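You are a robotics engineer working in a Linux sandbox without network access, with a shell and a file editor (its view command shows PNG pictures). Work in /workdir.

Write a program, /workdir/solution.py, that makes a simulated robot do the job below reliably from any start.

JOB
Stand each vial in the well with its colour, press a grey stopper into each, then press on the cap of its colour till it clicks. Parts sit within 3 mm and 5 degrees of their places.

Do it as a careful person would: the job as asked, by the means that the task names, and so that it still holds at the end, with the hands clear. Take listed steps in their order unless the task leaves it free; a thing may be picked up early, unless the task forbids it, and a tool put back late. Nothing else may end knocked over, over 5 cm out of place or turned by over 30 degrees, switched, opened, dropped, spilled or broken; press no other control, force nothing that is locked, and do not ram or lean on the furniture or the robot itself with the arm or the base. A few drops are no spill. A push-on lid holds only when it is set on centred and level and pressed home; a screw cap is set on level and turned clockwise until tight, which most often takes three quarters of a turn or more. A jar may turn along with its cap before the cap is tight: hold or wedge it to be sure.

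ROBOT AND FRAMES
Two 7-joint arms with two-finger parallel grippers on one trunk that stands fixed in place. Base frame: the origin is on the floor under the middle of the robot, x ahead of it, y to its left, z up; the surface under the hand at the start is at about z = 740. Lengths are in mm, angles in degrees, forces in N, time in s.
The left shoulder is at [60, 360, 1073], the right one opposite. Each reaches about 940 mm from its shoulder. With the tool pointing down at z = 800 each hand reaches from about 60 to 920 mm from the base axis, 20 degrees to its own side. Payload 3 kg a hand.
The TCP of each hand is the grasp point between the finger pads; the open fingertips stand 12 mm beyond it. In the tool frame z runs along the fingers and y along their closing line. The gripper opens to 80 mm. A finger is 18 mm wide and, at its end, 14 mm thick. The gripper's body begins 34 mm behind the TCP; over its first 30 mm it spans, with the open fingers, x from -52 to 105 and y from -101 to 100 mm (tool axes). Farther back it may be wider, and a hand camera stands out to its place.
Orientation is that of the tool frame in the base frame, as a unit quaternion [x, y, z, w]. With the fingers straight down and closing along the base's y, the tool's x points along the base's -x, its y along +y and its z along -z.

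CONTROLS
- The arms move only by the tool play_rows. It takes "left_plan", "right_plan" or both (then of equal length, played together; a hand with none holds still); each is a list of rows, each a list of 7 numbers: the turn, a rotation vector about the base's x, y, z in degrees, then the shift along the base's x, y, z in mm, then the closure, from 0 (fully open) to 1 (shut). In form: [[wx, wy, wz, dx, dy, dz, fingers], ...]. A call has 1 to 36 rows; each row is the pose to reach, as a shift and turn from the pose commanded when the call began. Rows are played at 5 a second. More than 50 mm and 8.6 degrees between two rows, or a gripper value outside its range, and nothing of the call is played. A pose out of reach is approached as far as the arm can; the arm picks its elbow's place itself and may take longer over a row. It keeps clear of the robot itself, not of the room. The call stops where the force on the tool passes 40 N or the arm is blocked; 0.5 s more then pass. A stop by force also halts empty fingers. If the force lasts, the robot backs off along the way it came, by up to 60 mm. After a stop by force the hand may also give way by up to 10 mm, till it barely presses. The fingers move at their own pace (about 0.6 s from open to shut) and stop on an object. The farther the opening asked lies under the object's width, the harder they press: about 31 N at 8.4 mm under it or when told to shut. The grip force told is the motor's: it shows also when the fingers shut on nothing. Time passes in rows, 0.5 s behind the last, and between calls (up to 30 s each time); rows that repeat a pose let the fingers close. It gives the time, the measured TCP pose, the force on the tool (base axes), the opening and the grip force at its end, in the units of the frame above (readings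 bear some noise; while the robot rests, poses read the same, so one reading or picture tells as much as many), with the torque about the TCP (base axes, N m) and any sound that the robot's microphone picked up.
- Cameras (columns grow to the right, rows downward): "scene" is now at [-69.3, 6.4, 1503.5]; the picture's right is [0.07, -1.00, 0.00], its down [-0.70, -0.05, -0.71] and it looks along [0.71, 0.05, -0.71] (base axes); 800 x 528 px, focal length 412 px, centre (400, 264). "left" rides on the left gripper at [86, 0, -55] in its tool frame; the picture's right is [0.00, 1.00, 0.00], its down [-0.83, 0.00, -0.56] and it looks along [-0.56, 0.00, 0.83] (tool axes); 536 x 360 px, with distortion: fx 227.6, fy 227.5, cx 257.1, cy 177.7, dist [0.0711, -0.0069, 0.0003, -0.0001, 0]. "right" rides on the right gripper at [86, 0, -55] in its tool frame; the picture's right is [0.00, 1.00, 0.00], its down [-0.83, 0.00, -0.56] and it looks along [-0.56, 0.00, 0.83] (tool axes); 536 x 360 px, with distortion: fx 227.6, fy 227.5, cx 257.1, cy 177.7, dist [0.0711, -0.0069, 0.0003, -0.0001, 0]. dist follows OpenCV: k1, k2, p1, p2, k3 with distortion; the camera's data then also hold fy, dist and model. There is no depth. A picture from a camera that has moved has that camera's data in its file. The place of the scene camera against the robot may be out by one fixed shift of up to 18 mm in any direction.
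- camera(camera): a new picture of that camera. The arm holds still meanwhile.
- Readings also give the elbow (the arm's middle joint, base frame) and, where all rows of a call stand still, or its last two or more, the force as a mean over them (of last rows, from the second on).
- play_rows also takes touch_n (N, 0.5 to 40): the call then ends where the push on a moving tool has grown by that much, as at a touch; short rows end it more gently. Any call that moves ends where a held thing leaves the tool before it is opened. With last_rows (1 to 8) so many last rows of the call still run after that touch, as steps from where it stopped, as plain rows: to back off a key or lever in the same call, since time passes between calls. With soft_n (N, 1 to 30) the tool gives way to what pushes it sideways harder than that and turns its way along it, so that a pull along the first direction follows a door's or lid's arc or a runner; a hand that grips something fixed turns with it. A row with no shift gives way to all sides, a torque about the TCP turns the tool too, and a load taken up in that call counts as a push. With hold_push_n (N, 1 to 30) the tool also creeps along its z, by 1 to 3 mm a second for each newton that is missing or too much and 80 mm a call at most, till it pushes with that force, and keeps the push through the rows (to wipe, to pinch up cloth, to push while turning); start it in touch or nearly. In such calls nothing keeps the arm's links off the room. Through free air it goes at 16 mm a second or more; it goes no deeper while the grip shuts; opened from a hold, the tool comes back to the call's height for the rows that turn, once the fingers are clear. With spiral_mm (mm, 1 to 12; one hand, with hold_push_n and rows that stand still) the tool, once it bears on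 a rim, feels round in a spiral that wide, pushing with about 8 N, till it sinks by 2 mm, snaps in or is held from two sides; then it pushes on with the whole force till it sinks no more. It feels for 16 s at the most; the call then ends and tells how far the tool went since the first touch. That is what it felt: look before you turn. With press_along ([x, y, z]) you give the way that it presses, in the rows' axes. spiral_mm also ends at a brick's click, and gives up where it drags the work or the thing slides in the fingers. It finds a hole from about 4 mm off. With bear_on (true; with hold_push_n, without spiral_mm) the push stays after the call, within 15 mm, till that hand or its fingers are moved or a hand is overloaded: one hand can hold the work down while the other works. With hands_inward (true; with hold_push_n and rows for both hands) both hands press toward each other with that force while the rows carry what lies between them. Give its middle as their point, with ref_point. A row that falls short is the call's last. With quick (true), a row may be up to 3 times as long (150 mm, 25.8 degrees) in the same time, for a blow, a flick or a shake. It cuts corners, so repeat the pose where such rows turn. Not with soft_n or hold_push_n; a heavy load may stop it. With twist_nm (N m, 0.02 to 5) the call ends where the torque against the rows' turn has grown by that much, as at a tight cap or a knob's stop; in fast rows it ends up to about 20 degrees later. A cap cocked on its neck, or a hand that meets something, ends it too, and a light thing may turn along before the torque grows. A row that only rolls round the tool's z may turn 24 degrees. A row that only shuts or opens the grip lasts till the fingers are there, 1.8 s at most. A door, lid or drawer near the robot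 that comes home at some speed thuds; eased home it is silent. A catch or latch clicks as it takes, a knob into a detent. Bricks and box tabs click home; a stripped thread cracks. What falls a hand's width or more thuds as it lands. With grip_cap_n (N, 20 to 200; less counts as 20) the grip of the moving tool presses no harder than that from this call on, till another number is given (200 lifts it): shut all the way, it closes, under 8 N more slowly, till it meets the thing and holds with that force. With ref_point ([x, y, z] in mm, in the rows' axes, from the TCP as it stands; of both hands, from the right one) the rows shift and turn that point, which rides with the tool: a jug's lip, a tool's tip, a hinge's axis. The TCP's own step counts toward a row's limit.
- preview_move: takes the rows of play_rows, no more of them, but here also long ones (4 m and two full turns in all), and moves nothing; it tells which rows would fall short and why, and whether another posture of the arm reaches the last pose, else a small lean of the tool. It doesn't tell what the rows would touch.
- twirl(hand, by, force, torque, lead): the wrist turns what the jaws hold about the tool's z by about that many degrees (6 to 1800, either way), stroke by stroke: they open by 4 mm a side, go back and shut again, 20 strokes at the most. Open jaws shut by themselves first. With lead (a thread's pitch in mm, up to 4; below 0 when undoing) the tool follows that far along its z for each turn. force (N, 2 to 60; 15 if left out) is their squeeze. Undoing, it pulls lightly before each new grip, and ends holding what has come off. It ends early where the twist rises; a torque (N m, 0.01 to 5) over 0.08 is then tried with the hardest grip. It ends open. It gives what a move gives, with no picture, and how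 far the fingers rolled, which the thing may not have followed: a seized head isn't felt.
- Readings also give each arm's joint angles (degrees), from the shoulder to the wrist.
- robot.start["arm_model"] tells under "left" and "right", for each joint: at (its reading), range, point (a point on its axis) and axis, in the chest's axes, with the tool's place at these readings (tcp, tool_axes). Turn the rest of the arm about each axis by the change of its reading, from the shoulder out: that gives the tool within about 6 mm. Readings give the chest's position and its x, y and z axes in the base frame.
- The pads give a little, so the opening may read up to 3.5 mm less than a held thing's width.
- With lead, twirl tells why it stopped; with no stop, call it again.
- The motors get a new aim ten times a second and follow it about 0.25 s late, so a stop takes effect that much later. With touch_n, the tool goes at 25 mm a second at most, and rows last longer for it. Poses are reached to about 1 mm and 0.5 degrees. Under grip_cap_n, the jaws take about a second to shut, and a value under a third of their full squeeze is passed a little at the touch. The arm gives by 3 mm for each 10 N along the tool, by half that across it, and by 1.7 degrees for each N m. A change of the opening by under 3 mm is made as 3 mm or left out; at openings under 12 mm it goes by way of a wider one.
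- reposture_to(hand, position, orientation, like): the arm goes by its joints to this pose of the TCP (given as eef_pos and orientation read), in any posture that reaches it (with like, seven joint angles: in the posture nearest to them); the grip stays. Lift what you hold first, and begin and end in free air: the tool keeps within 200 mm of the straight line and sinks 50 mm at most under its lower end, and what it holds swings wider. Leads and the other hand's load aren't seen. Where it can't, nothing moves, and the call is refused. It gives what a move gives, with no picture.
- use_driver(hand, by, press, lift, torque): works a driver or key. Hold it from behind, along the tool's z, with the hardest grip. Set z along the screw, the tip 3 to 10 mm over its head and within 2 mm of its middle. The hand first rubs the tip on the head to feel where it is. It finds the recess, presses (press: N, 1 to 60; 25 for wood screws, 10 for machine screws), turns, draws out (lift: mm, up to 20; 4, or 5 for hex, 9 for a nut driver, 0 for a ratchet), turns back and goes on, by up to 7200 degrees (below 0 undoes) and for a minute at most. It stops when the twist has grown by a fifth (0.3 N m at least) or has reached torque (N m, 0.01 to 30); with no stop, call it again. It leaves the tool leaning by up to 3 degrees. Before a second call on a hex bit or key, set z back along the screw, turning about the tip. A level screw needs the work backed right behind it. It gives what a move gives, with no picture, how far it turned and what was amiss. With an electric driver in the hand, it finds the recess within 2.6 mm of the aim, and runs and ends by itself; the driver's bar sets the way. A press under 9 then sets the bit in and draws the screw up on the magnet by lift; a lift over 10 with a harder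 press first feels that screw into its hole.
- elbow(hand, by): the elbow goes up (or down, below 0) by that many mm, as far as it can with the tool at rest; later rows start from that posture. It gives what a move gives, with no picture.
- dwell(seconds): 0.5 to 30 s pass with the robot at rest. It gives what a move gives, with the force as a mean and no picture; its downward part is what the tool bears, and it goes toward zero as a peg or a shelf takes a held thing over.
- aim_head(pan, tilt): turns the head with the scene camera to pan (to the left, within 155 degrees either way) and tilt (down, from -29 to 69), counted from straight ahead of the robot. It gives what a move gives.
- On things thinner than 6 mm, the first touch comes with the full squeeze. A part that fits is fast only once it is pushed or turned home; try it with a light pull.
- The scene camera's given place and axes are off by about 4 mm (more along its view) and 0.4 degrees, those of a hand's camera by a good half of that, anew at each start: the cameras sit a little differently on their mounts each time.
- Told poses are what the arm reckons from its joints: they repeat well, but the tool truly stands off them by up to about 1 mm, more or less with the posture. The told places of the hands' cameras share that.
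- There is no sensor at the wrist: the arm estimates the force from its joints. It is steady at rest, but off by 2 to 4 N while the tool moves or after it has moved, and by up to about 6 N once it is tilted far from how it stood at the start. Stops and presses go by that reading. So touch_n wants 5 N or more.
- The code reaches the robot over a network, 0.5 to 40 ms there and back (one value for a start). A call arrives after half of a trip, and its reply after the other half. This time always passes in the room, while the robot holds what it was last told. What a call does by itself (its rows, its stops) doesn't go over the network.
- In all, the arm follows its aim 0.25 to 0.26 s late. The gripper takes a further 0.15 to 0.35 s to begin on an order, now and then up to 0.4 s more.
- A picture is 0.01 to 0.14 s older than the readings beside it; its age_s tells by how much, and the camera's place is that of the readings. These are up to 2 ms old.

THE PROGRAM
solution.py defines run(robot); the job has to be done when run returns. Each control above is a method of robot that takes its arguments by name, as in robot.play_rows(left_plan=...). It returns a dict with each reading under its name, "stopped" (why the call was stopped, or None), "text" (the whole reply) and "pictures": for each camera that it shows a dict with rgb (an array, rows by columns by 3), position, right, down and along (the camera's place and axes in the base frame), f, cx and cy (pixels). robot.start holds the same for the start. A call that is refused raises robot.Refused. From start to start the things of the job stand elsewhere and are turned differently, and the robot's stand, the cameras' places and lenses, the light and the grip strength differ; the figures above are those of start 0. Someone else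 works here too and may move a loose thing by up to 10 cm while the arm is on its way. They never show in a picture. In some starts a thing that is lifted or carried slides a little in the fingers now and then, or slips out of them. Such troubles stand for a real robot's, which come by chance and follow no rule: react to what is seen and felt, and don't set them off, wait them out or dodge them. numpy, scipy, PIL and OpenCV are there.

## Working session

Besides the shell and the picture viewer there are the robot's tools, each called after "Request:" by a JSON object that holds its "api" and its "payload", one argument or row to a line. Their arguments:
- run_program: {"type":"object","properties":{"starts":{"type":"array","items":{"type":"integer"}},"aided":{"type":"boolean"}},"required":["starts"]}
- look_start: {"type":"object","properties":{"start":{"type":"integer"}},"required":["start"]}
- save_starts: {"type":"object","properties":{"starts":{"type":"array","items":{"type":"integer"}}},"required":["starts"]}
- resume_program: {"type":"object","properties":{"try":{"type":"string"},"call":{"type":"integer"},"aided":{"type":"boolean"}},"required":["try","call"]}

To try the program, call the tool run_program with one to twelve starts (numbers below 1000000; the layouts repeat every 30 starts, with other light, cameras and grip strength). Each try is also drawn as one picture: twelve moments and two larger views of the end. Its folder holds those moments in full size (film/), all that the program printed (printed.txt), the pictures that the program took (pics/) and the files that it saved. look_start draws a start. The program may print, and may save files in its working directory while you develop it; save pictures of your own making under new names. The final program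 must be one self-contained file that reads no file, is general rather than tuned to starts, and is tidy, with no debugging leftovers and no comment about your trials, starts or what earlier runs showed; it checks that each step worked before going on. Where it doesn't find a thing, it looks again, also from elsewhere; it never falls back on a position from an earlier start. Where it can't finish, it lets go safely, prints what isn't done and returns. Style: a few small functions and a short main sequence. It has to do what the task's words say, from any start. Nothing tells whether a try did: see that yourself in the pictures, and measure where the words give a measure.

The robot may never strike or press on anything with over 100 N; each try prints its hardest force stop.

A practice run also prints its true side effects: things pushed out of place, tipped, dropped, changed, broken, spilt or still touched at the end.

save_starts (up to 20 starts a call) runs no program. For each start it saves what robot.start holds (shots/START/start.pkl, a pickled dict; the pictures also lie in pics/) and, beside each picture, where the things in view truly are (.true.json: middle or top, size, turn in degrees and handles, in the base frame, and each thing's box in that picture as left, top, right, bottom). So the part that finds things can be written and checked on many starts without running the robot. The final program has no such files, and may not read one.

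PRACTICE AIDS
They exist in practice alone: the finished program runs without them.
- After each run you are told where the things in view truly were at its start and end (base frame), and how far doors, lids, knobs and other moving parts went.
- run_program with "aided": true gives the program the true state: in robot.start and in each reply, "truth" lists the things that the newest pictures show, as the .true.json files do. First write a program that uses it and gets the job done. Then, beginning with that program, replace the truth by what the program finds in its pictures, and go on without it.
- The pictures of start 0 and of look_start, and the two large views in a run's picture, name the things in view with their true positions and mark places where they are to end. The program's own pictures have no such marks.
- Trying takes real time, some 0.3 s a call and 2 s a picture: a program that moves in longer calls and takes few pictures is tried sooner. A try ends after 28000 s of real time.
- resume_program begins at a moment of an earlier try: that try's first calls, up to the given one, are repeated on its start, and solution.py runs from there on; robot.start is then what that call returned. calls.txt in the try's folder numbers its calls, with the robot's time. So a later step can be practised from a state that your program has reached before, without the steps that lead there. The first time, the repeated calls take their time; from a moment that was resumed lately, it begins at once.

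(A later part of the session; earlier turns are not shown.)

View /workdir/runs/002_start1/pics/000_scene.png

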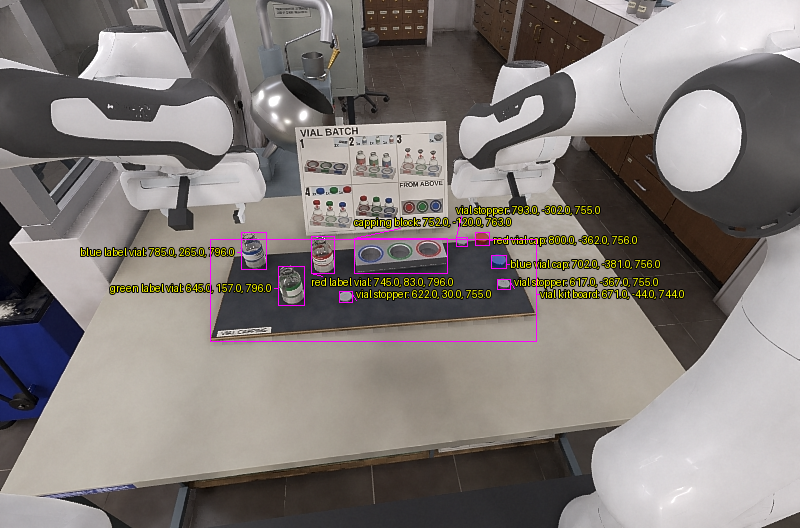

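```bash
cd /workdir; cat > tab.py <<'E'
import json,pickle,sys
for s in range(30):
    T={}
    L=[]
    for c in ['scene','left','right']:
        for t in json.load(open(f'shots/{s}/pics/000_{c}.true.json'))['things']:
            k=(t['name'],tuple(t['centre']))
            if k not in T: T[k]=t; t['cams']=''
            T[k]['cams']+=c[0]
    d=pickle.load(open(f'shots/{s}/start.pkl','rb'))
    print('==',s,d['left_eef_pos'],d['right_eef_pos'],d['head pan, tilt'],d['pictures']['scene']['position'],d['pictures']['scene']['f'],d['pictures']['left']['f'])
    for t in T.values():
        print('   ',t['name'],[int(x) for x in t['centre']],[int(x) for x in t['size']],t['yaw'],t['tilt'],t['cams'],{k:v for k,v in t.items() if k not in('name','centre','size','yaw','tilt','foot_top_z','box','cams')} or '')
E
python tab.py
```

```text
== 0 [513.7, 150.1, 1055.7] [620.6, -242.4, 1080.2] [3.8, 45.0] [ -69.3    6.4 1503.5] 411.9 227.6
    capping block [651, -14, 763] [240, 80, 28] -95.0 0 slr 
    red label vial [754, 268, 796] [52, 52, 94] -166.0 0 slr 
    green label vial [602, 261, 796] [52, 52, 94] -60.0 0 slr 
    blue label vial [744, 453, 796] [52, 52, 94] 167.0 0 slr 
    vial stopper [737, -255, 755] [31, 31, 13] -2.0 0 slr 
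    vial stopper [598, -176, 755] [31, 31, 13] 7.0 0 slr 
    vial stopper [599, -235, 755] [31, 31, 13] -38.0 0 slr 
    red vial cap [606, -306, 754] [40, 40, 15] -159.0 21 slr 
    green vial cap [747, 77, 756] [40, 40, 15] 124.0 0 slr 
    blue vial cap [681, -183, 756] [40, 40, 15] 87.0 0 slr 
    vial kit board [624, 81, 744] [760, 280, 9] -92.0 0 slr 
== 1 [523.8, 228.8, 1092.9] [620.4, -310.4, 1002.3] [-6.9, 43.9] [ -68.7  -11.6 1505.2] 410.9 227.6
    capping block [752, -120, 763] [240, 80, 28] 91.0 0 slr 
    red label vial [745, 83, 796] [52, 52, 94] -115.0 0 slr 
    green label vial [645, 157, 796] [52, 52, 94] 59.0 0 slr 
    blue label vial [785, 265, 796] [52, 52, 94] -20.0 0 slr 
    vial stopper [622, 30, 755] [31, 31, 13] -25.0 0 slr 
    vial stopper [617, -367, 755] [31, 31, 13] 144.0 0 slr 
    vial stopper [793, -302, 755] [31, 31, 13] 54.0 0 slr 
    red vial cap [800, -362, 756] [40, 40, 15] -158.0 0 slr 
    green vial cap [824, 100, 754] [40, 40, 15] 30.0 20 slr 
    blue vial cap [702, -381, 756] [40, 40, 15] 7.0 0 slr 
    vial kit board [671, -44, 744] [760, 280, 9] -92.0 0 slr 
== 2 [540.9, 187.1, 999.5] [553.1, -207.5, 1017.8] [3.2, 42.6] [ -66.9    5.4 1507.3] 316.2 227.6
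    capping block [719, 98, 763] [240, 80, 28] -91.0 0 slr 
    red label vial [815, 83, 796] [52, 52, 94] 177.0 0 slr 
    green label vial [681, 277, 796] [52, 52, 94] -122.0 0 slr 
    blue label vial [741, 382, 796] [52, 52, 94] -109.0 0 slr 
    vial stopper [700, -153, 755] [31, 31, 13] 67.0 0 slr 
    vial stopper [842, -175, 755] [31, 31, 13] -59.0 0 slr 
    vial stopper [675, -289, 751] [31, 31, 13] -132.0 42 slr 
    red vial cap [674, -216, 756] [40, 40, 15] 38.0 0 slr 
    green vial cap [811, -30, 756] [40, 40, 15] -134.0 0 slr 
    blue vial cap [697, -65, 756] [40, 40, 15] -136.0 0 slr 
    vial kit board [719, 98, 744] [760, 280, 9] -91.0 0 slr 
== 3 [522.1, 121.8, 996.2] [511.1, -366.7, 1003.3] [-0.6, 43.6] [-6.7700e+01 -1.0000e+00  1.5057e+03] 374.8 227.6
    capping block [675, -25, 763] [240, 80, 28] -90.0 0 slr 
    red label vial [868, 148, 785] [52, 52, 94] 43.0 59 slr 
    green label vial [639, 176, 796] [52, 52, 94] -75.0 0 slr 
    blue label vial [700, 302, 796] [52, 52, 94] -136.0 0 slr 
    vial stopper [735, -288, 755] [31, 31, 13] -162.0 0 slr 
    vial stopper [624, -345, 755] [31, 31, 13] -77.0 0 slr 
    vial stopper [615, -402, 755] [31, 31, 13] -23.0 0 slr 
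    red vial cap [820, -347, 755] [40, 40, 15] -159.0 25 slr 
    green vial cap [784, -58, 756] [40, 40, 15] 26.0 0 slr 
    blue vial cap [724, -363, 756] [40, 40, 15] 141.0 0 slr 
    vial kit board [675, -25, 744] [760, 280, 9] -90.0 0 slr 
== 4 [590.3, 231.8, 1064.2] [524.3, -253.4, 1025.5] [-2.9, 42.6] [ -66.8   -4.9 1507.4] 379.5 227.6
    capping block [672, 9, 763] [240, 80, 28] -90.0 0 slr 
    red label vial [791, 74, 796] [52, 52, 94] 45.0 0 slr 
    green label vial [883, 291, 764] [52, 52, 94] 94.0 92 slr 
    blue label vial [782, 350, 796] [52, 52, 94] -35.0 0 slr 
    vial stopper [747, -358, 755] [31, 31, 13] -5.0 0 slr 
    vial stopper [798, -227, 755] [31, 31, 13] -23.0 0 slr 
    vial stopper [655, -316, 755] [31, 31, 13] 48.0 0 slr 
    red vial cap [796, -301, 756] [40, 40, 15] -116.0 0 slr 
    green vial cap [779, -46, 756] [40, 40, 15] -105.0 0 slr 
    blue vial cap [616, -167, 756] [40, 40, 15] -173.0 0 slr 
    vial kit board [672, 9, 744] [760, 280, 9] -90.0 0 slr 
== 5 [542.3, 245.9, 1087.1] [576.2, -192.9, 1093.8] [5.3, 44.7] [ -69.2    8.8 1503.8] 334.3 227.6
    capping block [623, 142, 763] [240, 80, 28] 95.0 0 slr 
    red label vial [748, -8, 796] [52, 52, 94] -17.0 0 slr 
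    green label vial [592, 419, 796] [52, 52, 94] -114.0 0 slr 
    blue label vial [702, 362, 796] [52, 52, 94] 74.0 0 slr 
    vial stopper [573, -67, 755] [31, 31, 13] 109.0 0 slr 
    vial stopper [637, -166, 755] [31, 31, 13] 0.0 0 slr 
    vial stopper [710, -280, 755] [31, 31, 13] -174.0 0 slr 
    red vial cap [615, -228, 756] [40, 40, 15] -81.0 0 slr 
    green vial cap [742, 86, 756] [40, 40, 15] 45.0 0 slr 
    blue vial cap [692, -159, 756] [40, 40, 15] 15.0 0 slr 
    vial kit board [614, 87, 744] [760, 280, 9] -93.0 0 slr 
== 6 [547.1, 281.8, 1031.1] [626.4, -295.2, 1054.1] [1.0, 43.1] [ -67.2    1.7 1506.6] 413.7 227.6
    capping block [797, -83, 763] [240, 80, 28] -91.0 0 slr 
    red label vial [660, -40, 796] [52, 52, 94] -8.0 0 slr 
    green label vial [771, 461, 764] [52, 52, 94] -179.0 92 slr 
    blue label vial [644, 308, 796] [52, 52, 94] 46.0 0 slr 
    vial stopper [623, 33, 755] [31, 31, 13] -87.0 0 slr 
    vial stopper [672, -350, 755] [31, 31, 13] -2.0 0 slr 
    vial stopper [620, -245, 755] [31, 31, 13] -111.0 0 slr 
    red vial cap [754, -244, 756] [40, 40, 15] -50.0 0 slr 
    green vial cap [726, 81, 756] [40, 40, 15] 41.0 0 slr 
    blue vial cap [777, -332, 756] [40, 40, 15] 166.0 0 slr 
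    vial kit board [670, 8, 744] [760, 280, 9] -90.0 0 slr 
== 7 [597.9, 212.3, 1091.3] [572.3, -303.4, 1020.8] [0.9, 43.3] [-6.7400e+01  1.5000e+00  1.5063e+03] 388.2 227.6
    capping block [690, 69, 763] [240, 80, 28] -94.0 0 slr 
    red label vial [817, 228, 796] [52, 52, 94] 79.0 0 slr 
    green label vial [673, 312, 796] [52, 52, 94] 179.0 0 slr 
    blue label vial [805, 418, 796] [52, 52, 94] -7.0 0 slr 
    vial stopper [721, -256, 755] [31, 31, 13] 100.0 0 slr 
    vial stopper [647, -268, 755] [31, 31, 13] -54.0 0 slr 
    vial stopper [776, -169, 755] [31, 31, 13] 88.0 0 slr 
    red vial cap [792, -300, 756] [40, 40, 15] -31.0 0 slr 
    green vial cap [795, 13, 756] [40, 40, 15] 49.0 0 slr 
    blue vial cap [718, -175, 756] [40, 40, 15] -94.0 0 slr 
    vial kit board [690, 69, 744] [760, 280, 9] -94.0 0 slr 
== 8 [533.6, 143.1, 1018.7] [558.6, -273.1, 1069.5] [-0.4, 45.4] [-6.9500e+01 -7.0000e-01  1.5028e+03] 414.1 227.6
    capping block [657, 38, 763] [240, 80, 28] 46.0 0 slr 
    red label vial [811, 230, 787] [52, 52, 94] -140.0 54 slr 
    green label vial [582, 226, 796] [52, 52, 94] 15.0 0 slr 
    blue label vial [626, 327, 796] [52, 52, 94] 39.0 0 slr 
    vial stopper [597, -170, 755] [31, 31, 13] 34.0 0 slr 
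    vial stopper [627, -356, 755] [31, 31, 13] -8.0 0 slr 
    vial stopper [593, -255, 755] [31, 31, 13] 40.0 0 slr 
    red vial cap [769, -279, 756] [40, 40, 15] 18.0 0 slr 
    green vial cap [742, -182, 756] [40, 40, 15] 137.0 0 slr 
    blue vial cap [704, -259, 756] [40, 40, 15] -168.0 0 slr 
    vial kit board [625, 17, 744] [760, 280, 9] -89.0 0 slr 
    vial leaflet [922, 102, 873] [420, 193, 265] -90.0 0 slr 
== 9 [509.0, 193.3, 1046.1] [538.1, -276.3, 1086.8] [2.5, 42.6] [ -66.7    4.2 1507.4] 303.4 227.6
    capping block [685, 72, 763] [240, 80, 28] -94.0 0 slr 
    red label vial [785, 130, 796] [52, 52, 94] -119.0 0 slr 
    green label vial [646, 384, 796] [52, 52, 94] -63.0 0 slr 
    blue label vial [764, 311, 796] [52, 52, 94] -176.0 0 slr 
    vial stopper [618, -104, 755] [31, 31, 13] -94.0 0 slr 
    vial stopper [766, -290, 755] [31, 31, 13] 122.0 0 slr 
    vial stopper [676, -267, 755] [31, 31, 13] -58.0 0 slr 
    red vial cap [618, -173, 756] [40, 40, 15] -126.0 0 slr 
    green vial cap [817, -120, 755] [40, 40, 15] 35.0 26 slr 
    blue vial cap [782, -223, 756] [40, 40, 15] -45.0 0 slr 
    vial kit board [685, 72, 744] [760, 280, 9] -94.0 0 slr 
== 10 [602.0, 264.6, 1029.9] [481.5, -291.4, 1078.5] [1.2, 43.9] [ -67.9    1.9 1505.3] 343.5 227.6
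    capping block [676, 43, 763] [240, 80, 28] 179.0 0 slr 
    red label vial [685, 183, 796] [52, 52, 94] 130.0 0 slr 
    green label vial [627, 347, 796] [52, 52, 94] 57.0 0 slr 
    blue label vial [748, 294, 796] [52, 52, 94] 85.0 0 slr 
    vial stopper [573, -295, 755] [31, 31, 13] -77.0 0 slr 
    vial stopper [649, -278, 755] [31, 31, 13] -132.0 0 slr 
    vial stopper [630, -338, 755] [31, 31, 13] 138.0 0 slr 
    red vial cap [774, -342, 754] [40, 40, 15] -165.0 22 slr 
    green vial cap [777, -67, 756] [40, 40, 15] 111.0 27 slr 
    blue vial cap [593, -125, 756] [40, 40, 15] 31.0 0 slr 
    vial kit board [634, -32, 744] [760, 280, 9] -91.0 0 slr 
== 11 [517.5, 241.5, 1042.7] [548.1, -206.6, 997.0] [-1.8, 44.7] [ -68.8   -2.9 1503.9] 365.6 227.6
    capping block [619, 34, 763] [240, 80, 28] -96.0 0 slr 
    red label vial [739, 155, 796] [52, 52, 94] -60.0 0 slr 
    green label vial [638, 371, 796] [52, 52, 94] -87.0 0 slr 
    blue label vial [744, 368, 796] [52, 52, 94] 134.0 0 slr 
    vial stopper [581, -192, 755] [31, 31, 13] 23.0 0 slr 
    vial stopper [658, -342, 755] [31, 31, 13] -27.0 0 slr 
    vial stopper [572, -336, 755] [31, 31, 13] 101.0 0 slr 
    red vial cap [738, -213, 755] [40, 40, 15] 55.0 26 slr 
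    green vial cap [745, -22, 756] [40, 40, 15] 121.0 0 slr 
    blue vial cap [611, -271, 756] [40, 40, 15] 156.0 0 slr 
    vial kit board [619, 34, 744] [760, 280, 9] -96.0 0 slr 
    vial leaflet [927, -31, 873] [420, 193, 265] -85.0 0 slr 
== 12 [496.8, 206.2, 1074.2] [617.6, -266.8, 1018.8] [-11.6, 32.3] [ -60.4  -21.3 1525.7] 326.6 227.6
    capping block [715, 6, 763] [240, 80, 28] -110.0 0 slr 
    red label vial [835, 233, 796] [52, 52, 94] 124.0 0 slr 
    green label vial [738, 265, 796] [52, 52, 94] -49.0 0 slr 
    blue label vial [739, 364, 796] [52, 52, 94] 52.0 0 slr 
    vial stopper [772, -362, 751] [31, 31, 13] 9.0 39 slr 
    vial stopper [777, -206, 755] [31, 31, 13] 81.0 0 slr 
    vial stopper [709, -311, 755] [31, 31, 13] 47.0 0 slr 
    red vial cap [842, -247, 756] [40, 40, 15] -54.0 0 slr 
    green vial cap [838, -83, 756] [40, 40, 15] -93.0 0 slr 
    blue vial cap [719, -244, 756] [40, 40, 15] -113.0 0 slr 
    vial kit board [714, 26, 744] [760, 280, 9] -90.0 0 slr 
== 13 [494.1, 150.6, 1066.0] [580.7, -348.5, 1017.0] [-8.0, 45.2] [ -70.2  -13.1 1503.2] 312.2 227.6
    capping block [650, -115, 763] [240, 80, 28] 158.0 0 slr 
    red label vial [820, 47, 784] [52, 52, 94] 156.0 61 slr 
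    green label vial [607, 243, 796] [52, 52, 94] -139.0 0 slr 
    blue label vial [735, 234, 796] [52, 52, 94] -92.0 0 slr 
    vial stopper [570, -255, 755] [31, 31, 13] -90.0 0 slr 
    vial stopper [600, -346, 755] [31, 31, 13] -95.0 0 slr 
    vial stopper [722, -353, 755] [31, 31, 13] 80.0 0 slr 
    red vial cap [743, -437, 756] [40, 40, 15] 104.0 0 slr 
    green vial cap [644, 71, 756] [40, 40, 15] 61.0 0 slr 
    blue vial cap [578, -428, 756] [40, 40, 15] 106.0 0 slr 
    vial kit board [625, -75, 744] [760, 280, 9] -90.0 0 slr 
== 14 [603.6, 201.8, 1006.5] [467.4, -271.1, 1068.3] [-2.4, 44.5] [ -68.6   -4.1 1504.3] 369.6 227.6
    capping block [731, 15, 763] [240, 80, 28] -89.0 0 slr 
    red label vial [845, 17, 796] [52, 52, 94] 82.0 0 slr 
    green label vial [673, 357, 796] [52, 52, 94] 171.0 0 slr 
    blue label vial [811, 247, 796] [52, 52, 94] -71.0 0 slr 
    vial stopper [806, -369, 752] [31, 31, 13] -4.0 62 slr 
    vial stopper [726, -251, 755] [31, 31, 13] 134.0 0 slr 
    vial stopper [837, -236, 755] [31, 31, 13] -2.0 0 slr 
    red vial cap [691, -354, 756] [40, 40, 15] -32.0 0 slr 
    green vial cap [820, -78, 756] [40, 40, 15] 25.0 0 slr 
    blue vial cap [792, -305, 756] [40, 40, 15] 39.0 0 slr 
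    vial kit board [731, 15, 744] [760, 280, 9] -89.0 0 slr 
== 15 [646.0, 191.2, 1030.0] [470.4, -254.3, 1036.2] [7.0, 45.7] [ -70.5   11.4 1502.3] 361.0 227.6
    capping block [637, -23, 763] [240, 80, 28] 124.0 0 slr 
    red label vial [657, 223, 796] [52, 52, 94] -68.0 0 slr 
    green label vial [596, 393, 796] [52, 52, 94] -59.0 0 slr 
    blue label vial [732, 323, 796] [52, 52, 94] -30.0 0 slr 
    vial stopper [634, -237, 755] [31, 31, 13] 96.0 0 slr 
    vial stopper [645, -323, 755] [31, 31, 13] 44.0 0 slr 
    vial stopper [584, -319, 755] [31, 31, 13] -4.0 0 slr 
    red vial cap [724, -262, 756] [40, 40, 15] -66.0 0 slr 
    green vial cap [764, 160, 756] [40, 40, 15] 88.0 0 slr 
    blue vial cap [686, -204, 756] [40, 40, 15] -89.0 0 slr 
    vial kit board [639, 37, 744] [760, 280, 9] -89.0 0 slr 
    vial leaflet [931, 71, 873] [420, 193, 265] -91.0 0 slr 
== 16 [603.7, 129.7, 1039.7] [556.0, -374.0, 1089.4] [-4.8, 42.4] [ -66.9   -8.2 1507.7] 357.9 227.6
    capping block [748, -52, 763] [240, 80, 28] 89.0 0 slr 
    red label vial [845, -81, 796] [52, 52, 94] -85.0 0 slr 
    green label vial [701, 253, 796] [52, 52, 94] 25.0 0 slr 
    blue label vial [855, 246, 796] [52, 52, 94] 144.0 0 slr 
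    vial stopper [681, -363, 755] [31, 31, 13] -112.0 0 slr 
    vial stopper [869, -332, 752] [31, 31, 13] -98.0 62 slr 
    vial stopper [740, -346, 755] [31, 31, 13] 107.0 0 slr 
    red vial cap [764, -412, 756] [40, 40, 15] -12.0 0 slr 
    green vial cap [729, -209, 756] [40, 40, 15] -87.0 0 slr 
    blue vial cap [853, -268, 756] [40, 40, 15] -73.0 0 slr 
    vial kit board [739, -35, 744] [760, 280, 9] -93.0 0 slr 
== 17 [587.4, 202.5, 1038.4] [601.5, -332.3, 1081.0] [1.8, 45.3] [ -69.4    3.  1502.9] 335.5 227.6
    capping block [678, -56, 763] [240, 80, 28] 0.0 0 slr 
    red label vial [816, 102, 788] [52, 52, 94] -110.0 51 slr 
    green label vial [771, 337, 796] [52, 52, 94] 169.0 0 slr 
    blue label vial [582, 72, 796] [52, 52, 94] 115.0 0 slr 
    vial stopper [599, -156, 755] [31, 31, 13] 23.0 0 slr 
    vial stopper [643, -338, 755] [31, 31, 13] -137.0 0 slr 
    vial stopper [754, -309, 755] [31, 31, 13] -18.0 0 slr 
    red vial cap [597, -260, 756] [40, 40, 15] 131.0 0 slr 
    green vial cap [667, 76, 756] [40, 40, 15] -65.0 0 slr 
    blue vial cap [761, -209, 756] [40, 40, 15] 56.0 0 slr 
    vial kit board [630, 31, 744] [760, 280, 9] -92.0 0 slr 
    vial leaflet [926, 46, 873] [420, 193, 265] -89.0 0 slr 
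== 18 [536.9, 191.3, 998.6] [619.2, -299.9, 1054.4] [-1.6, 45.8] [ -69.9   -2.6 1502.1] 392.1 227.6
    capping block [665, 55, 763] [240, 80, 28] -4.0 0 slr 
    red label vial [630, 186, 796] [52, 52, 94] 22.0 0 slr 
    green label vial [601, 337, 796] [52, 52, 94] 86.0 0 slr 
    blue label vial [723, 337, 796] [52, 52, 94] -145.0 0 slr 
    vial stopper [663, -227, 755] [31, 31, 13] 45.0 0 slr 
    vial stopper [597, -29, 755] [31, 31, 13] -111.0 0 slr 
    vial stopper [728, -234, 755] [31, 31, 13] 139.0 0 slr 
    red vial cap [582, -359, 755] [40, 40, 15] 131.0 26 slr 
    green vial cap [733, -53, 756] [40, 40, 15] 87.0 0 slr 
    blue vial cap [728, -353, 756] [40, 40, 15] -156.0 0 slr 
    vial kit board [640, 25, 744] [760, 280, 9] -90.0 0 slr 
    vial leaflet [913, 66, 873] [420, 193, 265] -94.0 0 slr 
== 19 [512.9, 151.0, 1060.4] [499.7, -287.4, 1001.4] [-5.5, 45.3] [ -69.8   -9.1 1502.9] 384.3 227.6
    capping block [681, 56, 763] [240, 80, 28] 161.0 0 slr 
    red label vial [870, 195, 785] [52, 52, 94] -108.0 58 slr 
    green label vial [642, 208, 796] [52, 52, 94] 124.0 0 slr 
    blue label vial [893, 348, 764] [52, 52, 94] -90.0 92 slr 
    vial stopper [616, -130, 755] [31, 31, 13] 127.0 0 slr 
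    vial stopper [723, -365, 750] [31, 31, 13] -155.0 33 slr 
    vial stopper [823, -220, 751] [31, 31, 13] 83.0 39 slr 
    red vial cap [638, -342, 756] [40, 40, 15] 94.0 0 slr 
    green vial cap [782, -88, 756] [40, 40, 15] -52.0 0 slr 
    blue vial cap [756, -213, 756] [40, 40, 15] -114.0 0 slr 
    vial kit board [675, 25, 744] [760, 280, 9] -90.0 0 slr 
== 20 [658.3, 180.7, 1049.0] [495.5, -371.0, 1078.2] [-3.3, 46.4] [ -70.7   -5.4 1501.1] 340.6 227.6
    capping block [639, -77, 763] [240, 80, 28] -29.0 0 slr 
    red label vial [626, 153, 796] [52, 52, 94] 160.0 0 slr 
    green label vial [684, 394, 765] [52, 52, 94] 171.0 91 slr 
    blue label vial [728, 236, 796] [52, 52, 94] -157.0 0 slr 
    vial stopper [745, -292, 755] [31, 31, 13] 42.0 0 slr 
    vial stopper [566, -336, 755] [31, 31, 13] 129.0 0 slr 
    vial stopper [761, -385, 755] [31, 31, 13] 168.0 0 slr 
    red vial cap [644, -414, 756] [40, 40, 15] 41.0 0 slr 
    green vial cap [744, -222, 756] [40, 40, 15] 21.0 0 slr 
    blue vial cap [571, -395, 756] [40, 40, 15] 3.0 0 slr 
    vial kit board [611, -59, 744] [760, 280, 9] -88.0 0 slr 
    vial leaflet [917, -83, 873] [420, 193, 265] -90.0 0 slr 
== 21 [563.8, 183.1, 1027.5] [590.8, -299.8, 1056.3] [4.6, 43.5] [ -67.9    7.8 1506. ] 352.1 227.6
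    capping block [728, 7, 763] [240, 80, 28] 7.0 0 slr 
    red label vial [871, 173, 788] [52, 52, 94] -141.0 53 slr 
    green label vial [650, 263, 796] [52, 52, 94] -33.0 0 slr 
    blue label vial [638, 413, 796] [52, 52, 94] -64.0 0 slr 
    vial stopper [749, -158, 755] [31, 31, 13] 8.0 0 slr 
    vial stopper [774, -239, 755] [31, 31, 13] -86.0 0 slr 
    vial stopper [648, -313, 751] [31, 31, 13] 151.0 42 slr 
    red vial cap [804, -158, 756] [40, 40, 15] 164.0 0 slr 
    green vial cap [688, -96, 756] [40, 40, 15] 86.0 0 slr 
    blue vial cap [632, -184, 756] [40, 40, 15] 151.0 0 slr 
    vial kit board [675, 75, 744] [760, 280, 9] -90.0 0 slr 
== 22 [624.2, 272.2, 994.3] [596.6, -330.3, 1076.2] [-1.1, 44.4] [ -68.4   -1.8 1504.4] 341.0 227.6
    capping block [645, 26, 763] [240, 80, 28] -149.0 0 slr 
    red label vial [761, 187, 796] [52, 52, 94] 63.0 0 slr 
    green label vial [581, 207, 796] [52, 52, 94] -166.0 0 slr 
    blue label vial [739, 340, 796] [52, 52, 94] -120.0 0 slr 
    vial stopper [634, -237, 755] [31, 31, 13] -180.0 0 slr 
    vial stopper [637, -334, 755] [31, 31, 13] 166.0 0 slr 
    vial stopper [575, -156, 755] [31, 31, 13] 130.0 0 slr 
    red vial cap [755, -326, 756] [40, 40, 15] 78.0 0 slr 
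    green vial cap [776, -102, 755] [40, 40, 15] -89.0 26 slr 
    blue vial cap [721, -246, 756] [40, 40, 15] 136.0 0 slr 
    vial kit board [631, 22, 744] [760, 280, 9] -89.0 0 slr 
== 23 [600.2, 333.0, 1090.6] [657.3, -183.0, 1071.6] [6.6, 42.3] [ -67.1   11.2 1507.9] 400.1 227.6
    capping block [762, -6, 763] [240, 80, 28] 18.0 0 slr 
    red label vial [850, 253, 796] [52, 52, 94] 70.0 0 slr 
    green label vial [677, 332, 796] [52, 52, 94] -124.0 0 slr 
    blue label vial [721, 497, 796] [52, 52, 94] 25.0 0 slr 
    vial stopper [793, -120, 755] [31, 31, 13] 89.0 0 slr 
    vial stopper [780, -247, 751] [31, 31, 13] 146.0 42 slr 
    vial stopper [863, -136, 755] [31, 31, 13] -157.0 0 slr 
    red vial cap [691, -142, 756] [40, 40, 15] -35.0 0 slr 
    green vial cap [812, 180, 756] [40, 40, 15] -17.0 0 slr 
    blue vial cap [837, -221, 756] [40, 40, 15] -173.0 0 slr 
    vial kit board [730, 140, 744] [760, 280, 9] -90.0 0 slr 
== 24 [578.3, 267.3, 1011.8] [627.0, -196.8, 1012.4] [4.8, 42.2] [ -66.7    8.2 1508. ] 388.6 227.6
    capping block [675, 75, 763] [240, 80, 28] -90.0 0 slr 
    red label vial [800, 146, 796] [52, 52, 94] -167.0 0 slr 
    green label vial [618, 402, 796] [52, 52, 94] 75.0 0 slr 
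    blue label vial [814, 417, 796] [52, 52, 94] 15.0 0 slr 
    vial stopper [698, -161, 755] [31, 31, 13] 108.0 0 slr 
    vial stopper [658, -87, 755] [31, 31, 13] -33.0 0 slr 
    vial stopper [624, -257, 755] [31, 31, 13] -136.0 0 slr 
    red vial cap [699, -315, 754] [40, 40, 15] 142.0 20 slr 
    green vial cap [791, 28, 756] [40, 40, 15] 10.0 0 slr 
    blue vial cap [777, -171, 756] [40, 40, 15] -17.0 0 slr 
    vial kit board [675, 75, 744] [760, 280, 9] -90.0 0 slr 
    vial leaflet [967, 147, 873] [420, 193, 265] -96.0 0 slr 
== 25 [570.5, 135.4, 1042.9] [539.0, -344.0, 1005.2] [-0.7, 45.1] [-6.9100e+01 -1.2000e+00  1.5033e+03] 354.0 227.6
    capping block [613, 78, 763] [240, 80, 28] 0.0 0 slr 
    red label vial [748, -17, 796] [52, 52, 94] -99.0 0 slr 
    green label vial [636, 263, 796] [52, 52, 94] -84.0 0 slr 
    blue label vial [575, 350, 796] [52, 52, 94] 163.0 0 slr 
    vial stopper [684, -247, 755] [31, 31, 13] 149.0 0 slr 
    vial stopper [582, -394, 752] [31, 31, 13] 70.0 62 slr 
    vial stopper [614, -319, 755] [31, 31, 13] -78.0 0 slr 
    red vial cap [760, -301, 754] [40, 40, 15] 41.0 22 slr 
    green vial cap [630, -138, 756] [40, 40, 15] -67.0 0 slr 
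    blue vial cap [679, -394, 756] [40, 40, 15] 45.0 27 slr 
    vial kit board [616, -9, 744] [760, 280, 9] -91.0 0 slr 
    vial leaflet [933, -17, 873] [420, 193, 265] -87.0 0 slr 
== 26 [432.9, 552.8, 1079.7] [524.6, -367.9, 1013.5] [-2.5, 43.1] [ -67.2   -4.2 1506.7] 331.6 227.6
    capping block [693, -124, 763] [240, 80, 28] -50.0 0 slr 
    red label vial [762, 61, 796] [52, 52, 94] -126.0 0 slr 
    green label vial [647, 143, 796] [52, 52, 94] 57.0 0 slr 
    blue label vial [744, 238, 796] [52, 52, 94] 23.0 0 slr 
    vial stopper [708, -452, 755] [31, 31, 13] -170.0 0 slr 
    vial stopper [703, -384, 755] [31, 31, 13] 179.0 0 slr 
    vial stopper [794, -357, 755] [31, 31, 13] 165.0 0 slr 
    red vial cap [776, -447, 756] [40, 40, 15] -55.0 0 slr 
    green vial cap [750, -285, 756] [40, 40, 15] 2.0 0 slr 
    blue vial cap [647, -283, 756] [40, 40, 15] -5.0 0 slr 
    vial kit board [679, -109, 744] [760, 280, 9] -91.0 0 slr 
== 27 [616.6, 268.3, 1006.8] [487.9, -271.9, 1096.0] [-1.6, 46.9] [ -71.2   -2.5 1500.2] 393.7 227.6
    capping block [697, 57, 763] [240, 80, 28] -120.0 0 slr 
    red label vial [754, 244, 796] [52, 52, 94] 15.0 0 slr 
    green label vial [620, 282, 796] [52, 52, 94] 46.0 0 slr 
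    blue label vial [599, 370, 796] [52, 52, 94] -70.0 0 slr 
    vial stopper [608, -166, 755] [31, 31, 13] -67.0 0 slr 
    vial stopper [570, -347, 752] [31, 31, 13] -114.0 64 slr 
    vial stopper [595, -282, 755] [31, 31, 13] 80.0 0 slr 
    red vial cap [675, -296, 756] [40, 40, 15] -43.0 0 slr 
    green vial cap [776, -120, 753] [40, 40, 15] -82.0 19 slr 
    blue vial cap [672, -202, 756] [40, 40, 15] -89.0 0 slr 
    vial kit board [622, 39, 744] [760, 280, 9] -89.0 0 slr 
== 28 [674.8, 137.7, 1089.7] [492.6, -345.0, 1031.5] [-1.4, 43.7] [ -67.8   -2.4 1505.7] 384.8 227.6
    capping block [720, -125, 763] [240, 80, 28] -168.0 0 slr 
    red label vial [755, 107, 796] [52, 52, 94] 44.0 0 slr 
    green label vial [758, 297, 796] [52, 52, 94] -8.0 0 slr 
    blue label vial [621, 264, 796] [52, 52, 94] 173.0 0 slr 
    vial stopper [631, -396, 755] [31, 31, 13] -95.0 0 slr 
    vial stopper [629, -328, 755] [31, 31, 13] 149.0 0 slr 
    vial stopper [822, -297, 751] [31, 31, 13] -49.0 54 slr 
    red vial cap [793, -377, 756] [40, 40, 15] -65.0 0 slr 
    green vial cap [728, -19, 756] [40, 40, 15] 120.0 0 slr 
    blue vial cap [785, -452, 756] [40, 40, 15] -146.0 0 slr 
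    vial kit board [675, -75, 744] [760, 280, 9] -90.0 0 slr 
== 29 [533.7, 164.3, 993.8] [499.2, -223.4, 1059.1] [0.9, 42.2] [ -66.3    1.6 1508.2] 376.8 227.6
    capping block [664, -29, 763] [240, 80, 28] -92.0 0 slr 
    red label vial [773, 59, 796] [52, 52, 94] -3.0 0 slr 
    green label vial [745, 241, 796] [52, 52, 94] -75.0 0 slr 
    blue label vial [720, 420, 764] [52, 52, 94] -6.0 92 slr 
    vial stopper [637, -194, 755] [31, 31, 13] 166.0 0 slr 
    vial stopper [743, -408, 755] [31, 31, 13] 127.0 0 slr 
    vial stopper [622, -341, 755] [31, 31, 13] 178.0 0 slr 
    red vial cap [781, -263, 756] [40, 40, 15] 91.0 0 slr 
    green vial cap [755, -10, 756] [40, 40, 15] -24.0 0 slr 
    blue vial cap [761, -330, 756] [40, 40, 15] 125.0 0 slr 
    vial kit board [664, -29, 744] [760, 280, 9] -92.0 0 slr 
```

```bash
cd /workdir; mkdir -p v; cat > mont.py <<'E'
import json,pickle,sys,cv2,numpy as np
def crop(s,cam='scene'):
    d=pickle.load(open(f'shots/{s}/start.pkl','rb'))
    im=d['pictures'][cam]['rgb'][:,:,::-1]
    th=json.load(open(f'shots/{s}/pics/000_{cam}.true.json'))['things']
    b=np.array([t['box'] for t in th if 'leaflet' not in t['name']])
    x0,y0=b[:,0].min()-15,b[:,1].min()-40; x1,y1=b[:,2].max()+15,b[:,3].max()+5
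    c=im[max(y0,0):y1,max(x0,0):x1]
    k=1200/c.shape[1]
    c=cv2.resize(c,None,fx=k,fy=k,interpolation=cv2.INTER_CUBIC)
    cv2.putText(c,str(s),(5,25),0,1,(0,0,255),2)
    return c[:,:1200]
ss=[int(x) for x in sys.argv[2:]]
cv2.imwrite(sys.argv[1],np.vstack([crop(s) for s in ss]))
E
python mont.py v/a.png 3 4 8; python mont.py v/b.png 19 20 25
```

```text
Traceback (most recent call last):
  File "/workdir/mont.py", line 14, in <module>
    cv2.imwrite(sys.argv[1],np.vstack([crop(s) for s in ss]))
                                       ~~~~^^^
  File "/workdir/mont.py", line 6, in crop
    b=np.array([t['box'] for t in th if 'leaflet' not in t['name']])
                ~^^^^^^^
KeyError: 'box'
```

View /workdir/v/a.png

```text
The path /workdir/v/a.png does not exist. Please provide a valid path.
```

View /workdir/v/b.png

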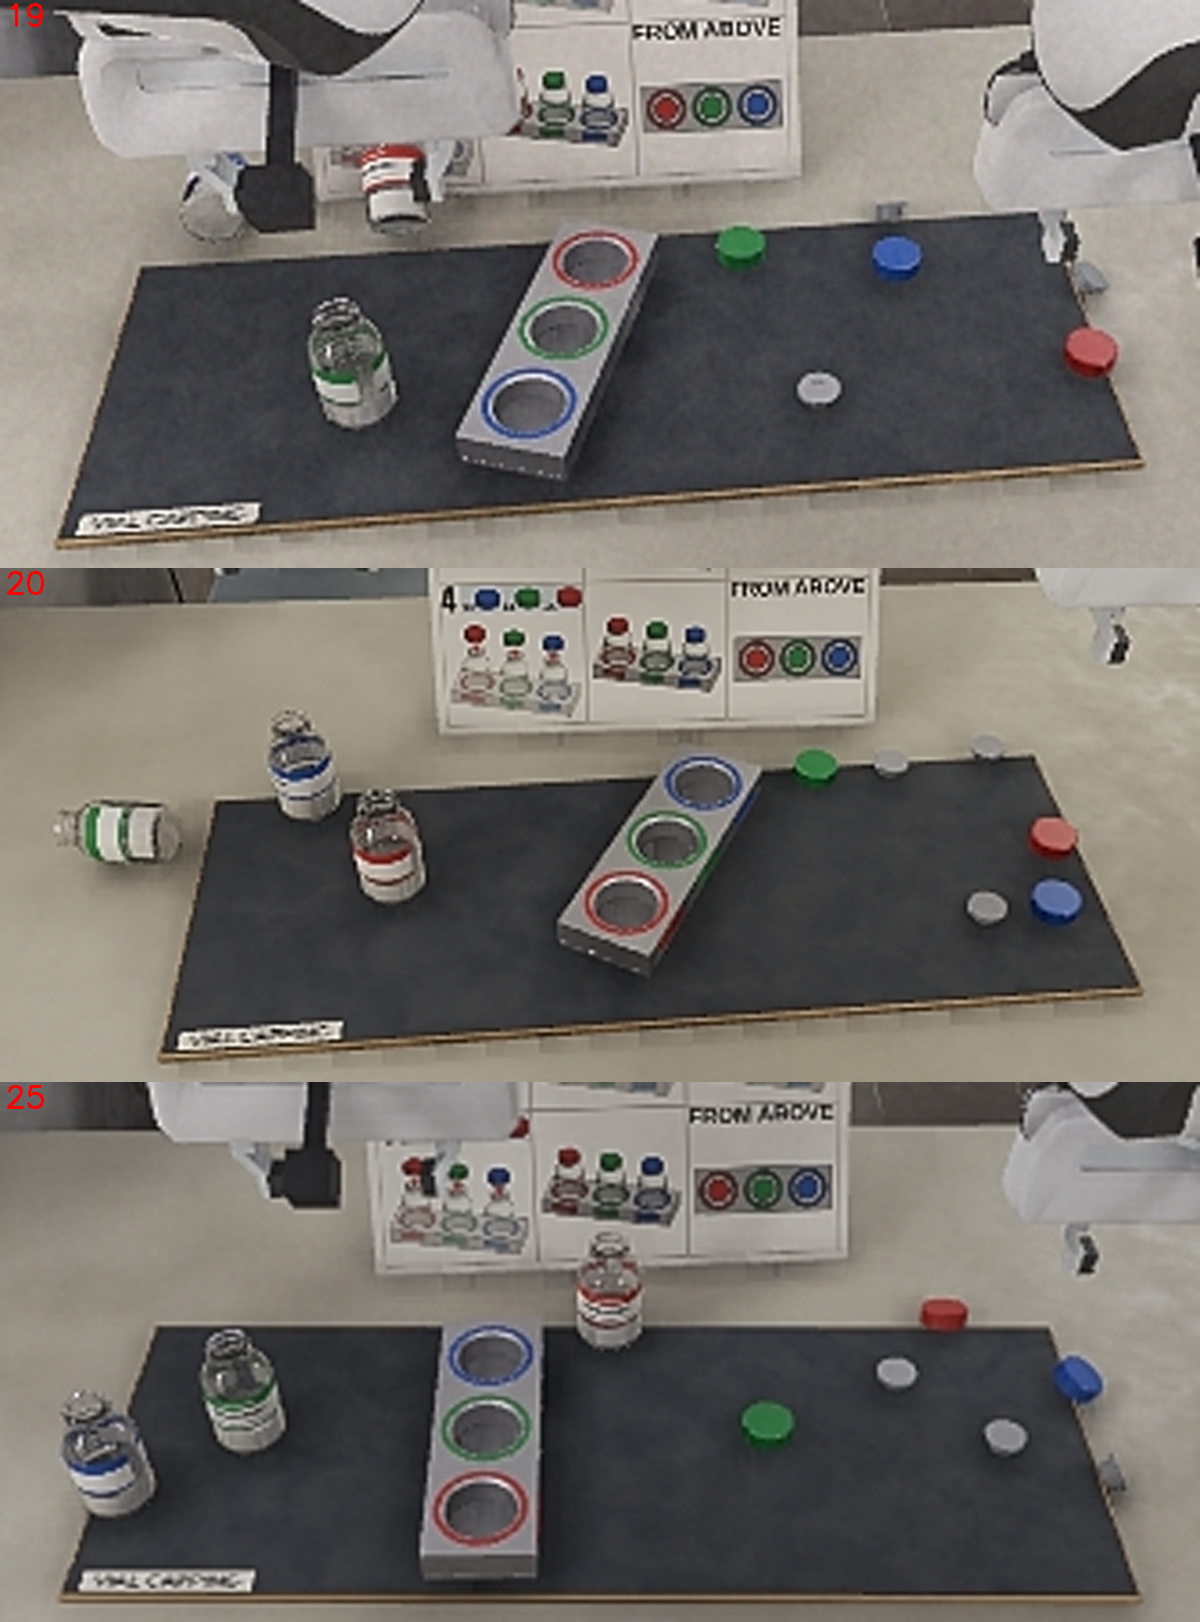

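```bash
cd /workdir; mkdir -p dev; cat > dev/base.py <<'E'
import numpy as np, cv2, pickle, time
from scipy.spatial.transform import Rotation as Rot

DOWN = np.diag([-1.0, 1.0, -1.0])
def rot(axis, deg):
    axis = np.asarray(axis, float)
    return Rot.from_rotvec(axis / np.linalg.norm(axis) * np.radians(deg)).as_matrix()
def tool(yaw=0, lean=0):
    return rot([0,0,1], yaw) @ rot([0,1,0], -lean) @ DOWN

class Arm:
    def __init__(s, robot, side):
        s.robot, s.side = robot, side
        s.read(robot.start); s.cp, s.cR = s.p.copy(), s.R.copy(); s.grip = 1 - s.width/80 if s.width<79 else 0
    def read(s, r):
        s.last = r
        s.p = np.array(r[s.side+'_eef_pos'], float)
        s.R = Rot.from_quat(r[s.side+'_orientation']).as_matrix()
        s.width = r[s.side+'_gripper_width']; s.force = np.array(r[s.side+'_ft_force'])
        return r
    def rows(s, p, R, step=40, turn=8, grip=None):
        g = s.grip if grip is None else grip
        w = Rot.from_matrix(R @ s.cR.T).as_rotvec(degrees=True); d = np.asarray(p,float) - s.cp
        n = int(max(1, np.ceil(np.linalg.norm(d)/step), np.ceil(np.linalg.norm(w)/turn)))
        return [[*(w*k/n), *(d*k/n), g] for k in range(1, n+1)]
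    def go(s, p=None, R=None, step=40, turn=8, grip=None, hold=0, **kw):
        p = s.cp if p is None else np.asarray(p, float); R = s.cR if R is None else R
        rows = s.rows(p, R, step, turn, grip); rows += [rows[-1]]*hold
        if grip is not None: s.grip = grip
        r = s.read(s.robot.play_rows(**{s.side+'_plan': [[float(x) for x in q] for q in rows]}, **kw))
        if r['stopped'] or kw: s.cp, s.cR = s.p.copy(), s.R.copy()
        else: s.cp, s.cR = p.copy(), R.copy()
        return r
    def look(s):
        r = s.robot.camera(camera=s.side); return r
def things(r, name):
    return [t for t in r['truth'] if name in t['name']]
E
cat > dev/e1.py <<'E'
def run(robot):
    print(type(robot.start['truth']), robot.start['truth'])
    L, Rr = Arm(robot,'left'), Arm(robot,'right')
    S = robot.start
    v = np.array(things(S,'green label')[0]['centre'])
    r = L.go([v[0], v[1], 950], tool()); print(r['text']); print(r.keys(), r['pictures'].keys())
    L.look()
    r = L.go([v[0], v[1], 870], tool()); L.look()
    r = L.go([v[0]-20, v[1], 870], tool(0,25)); L.look()
    b = np.array(things(S,'block')[0]['centre'])
    r = L.go([b[0]-20, b[1]+40, 900], tool(0,0)); L.look()
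    r = L.go([b[0]+20, b[1]+40, 830], tool(0,0)); L.look()
    r = L.go([b[0]-20, b[1]+40, 950], tool(0,0))
    r = L.go([450, 400, 1000], tool(0,0))
    s = np.array(things(S,'stopper')[1]['centre'])
    r = Rr.go([s[0], s[1], 850], tool()); Rr.look()
    r = Rr.go([s[0], s[1], 790], tool()); Rr.look()
    r = Rr.go([s[0], s[1], 763], tool()); Rr.look()
    r = Rr.go(grip=1, hold=4); print(r['text']); Rr.look()
    r = Rr.go([s[0], s[1], 850], tool()); r=Rr.look(); print(r['truth'])
    r = Rr.go([450, -400, 1000], tool(0,0))
    r = robot.camera(camera='scene')
    print(robot.preview_move(right_plan=[[0,0,0,400,300,-200,1]]))
E
cat dev/base.py dev/e1.py > solution.py
```

```text
(no output)
```

Request:
{"api": "run_program", "payload": {
  "starts": [0],
  "aided": true
}}

```text
start 0: the program ran to its end; ended at 21 s after 25 calls; force stops 1, the hardest at 40 N; side effects: none; picture: runs/004_start0/film.png
truly, at the start (base frame, mm): capping block middle [651.0, -14.0, 763.0], turned -95.0 degrees; red label vial middle [754.0, 268.0, 796.0], turned -166.0 degrees; green label vial middle [602.0, 261.0, 796.0], turned -60.0 degrees; blue label vial middle [744.0, 453.0, 796.0], turned 167.0 degrees; vial stopper middle [737.0, -255.0, 755.0], turned -2.0 degrees; vial stopper middle [598.0, -176.0, 755.0], turned 7.0 degrees; vial stopper middle [599.0, -235.0, 755.0], turned -38.0 degrees; red vial cap middle [606.0, -306.0, 754.0], turned -159.0 degrees; green vial cap middle [747.0, 77.0, 756.0], turned 124.0 degrees; blue vial cap middle [681.0, -183.0, 756.0], turned 87.0 degrees; vial kit board middle [624.0, 81.0, 744.0], turned -92.0 degrees
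truly, at the end (base frame, mm): capping block middle [651.0, -14.0, 763.0], turned -95.0 degrees; red label vial middle [754.0, 268.0, 796.0], turned -166.0 degrees; green label vial middle [602.0, 261.0, 796.0], turned -60.0 degrees; blue label vial middle [744.0, 453.0, 796.0], turned 167.0 degrees; vial stopper middle [737.0, -255.0, 755.0], turned -2.0 degrees; vial stopper middle [598.0, -176.0, 755.0], turned 7.0 degrees; vial stopper middle [599.0, -235.0, 755.0], turned -38.0 degrees; red vial cap middle [606.0, -306.0, 754.0], turned -159.0 degrees; green vial cap middle [747.0, 77.0, 756.0], turned 124.0 degrees; blue vial cap middle [681.0, -183.0, 756.0], turned 87.0 degrees; vial kit board middle [624.0, 81.0, 744.0], turned -92.0 degrees
 vial cap', 'centre': [747.0, 77.0, 756.0], 'size': [40.0, 40.0, 15.0], 'yaw': 124.0, 'tilt': 0, 'foot_top_z': [749.0, 764.0]}, {'name': 'blue vial cap', 'centre': [681.0, -183.0, 756.0], 'size': [40.0, 40.0, 15.0], 'yaw': 87.0, 'tilt': 0, 'foot_top_z': [749.0, 764.0]}, {'name': 'vial kit board', 'centre': [624.0, 81.0, 744.0], 'size': [760.0, 280.0, 9.0], 'yaw': -92.0, 'tilt': 0, 'foot_top_z': [740.0, 749.0]}, {'name': 'vial leaflet', 'centre': [902.0, 87.0, 873.0], 'size': [420.0, 193.0, 265.0], 'yaw': -89.0, 'tilt': 0, 'foot_top_z': [740.0, 1005.0]}]
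{'stopped': None, 'text': 'right hand would fall short: row 1 (row 1: the arm is stretched; short by 29.0 mm and 0.0 degrees; no clear posture reaches the last pose from here)', 'right hand would fall short': 'row 1 (row 1: the arm is stretched; short by 29.0 mm and 0.0 degrees; no clear posture reaches the last pose from here)', 'truth': [{'name': 'capping block', 'centre': [651.0, -14.0, 763.0], 'size': [240.0, 80.0, 28.0], 'yaw': -95.0, 'tilt': 0, 'foot_top_z': [749.0, 777.0]}, {'name': 'red label vial', 'centre': [754.0, 268.0, 796.0], 'size': [52.0, 52.0, 94.0], 'yaw': -166.0, 'tilt': 0, 'foot_top_z': [749.0, 843.0]}, {'name': 'green label vial', 'centre': [602.0, 261.0, 796.0], 'size': [52.0, 52.0, 94.0], 'yaw': -60.0, 'tilt': 0, 'foot_top_z': [749.0, 843.0]}, {'name': 'blue label vial', 'centre': [744.0, 453.0, 796.0], 'size': [52.0, 52.0, 94.0], 'yaw': 167.0, 'tilt': 0, 'foot_top_z': [749.0, 843.0]}, {'name': 'vial stopper', 'centre': [737.0, -255.0, 755.0], 'size': [31.0, 31.0, 13.0], 'yaw': -2.0, 'tilt': 0, 'foot_top_z': [749.0, 762.0]}, {'name': 'vial stopper', 'centre': [598.0, -176.0, 755.0], 'size': [31.0, 31.0, 13.0], 'yaw': 7.0, 'tilt': 0, 'foot_top_z': [749.0, 762.0]}, {'name': 'vial stopper', 'centre': [599.0, -235.0, 755.0], 'size': [31.0, 31.0, 13.0], 'yaw': -38.0, 'tilt': 0, 'foot_top_z': [749.0, 762.0]}, {'name': 'red vial cap', 'centre': [606.0, -306.0, 754.0], 'size': [40.0, 40.0, 15.0], 'yaw': -159.0, 'tilt': 21, 'foot_top_z': [738.0, 770.0]}, {'name': 'green vial cap', 'centre': [747.0, 77.0, 756.0], 'size': [40.0, 40.0, 15.0], 'yaw': 124.0, 'tilt': 0, 'foot_top_z': [749.0, 764.0]}, {'name': 'blue vial cap', 'centre': [681.0, -183.0, 756.0], 'size': [40.0, 40.0, 15.0], 'yaw': 87.0, 'tilt': 0, 'foot_top_z': [749.0, 764.0]}, {'name': 'vial kit board',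 'centre': [624.0, 81.0, 744.0], 'size': [760.0, 280.0, 9.0], 'yaw': -92.0, 'tilt': 0, 'foot_top_z': [740.0, 749.0]}], 'pictures': {}}
```

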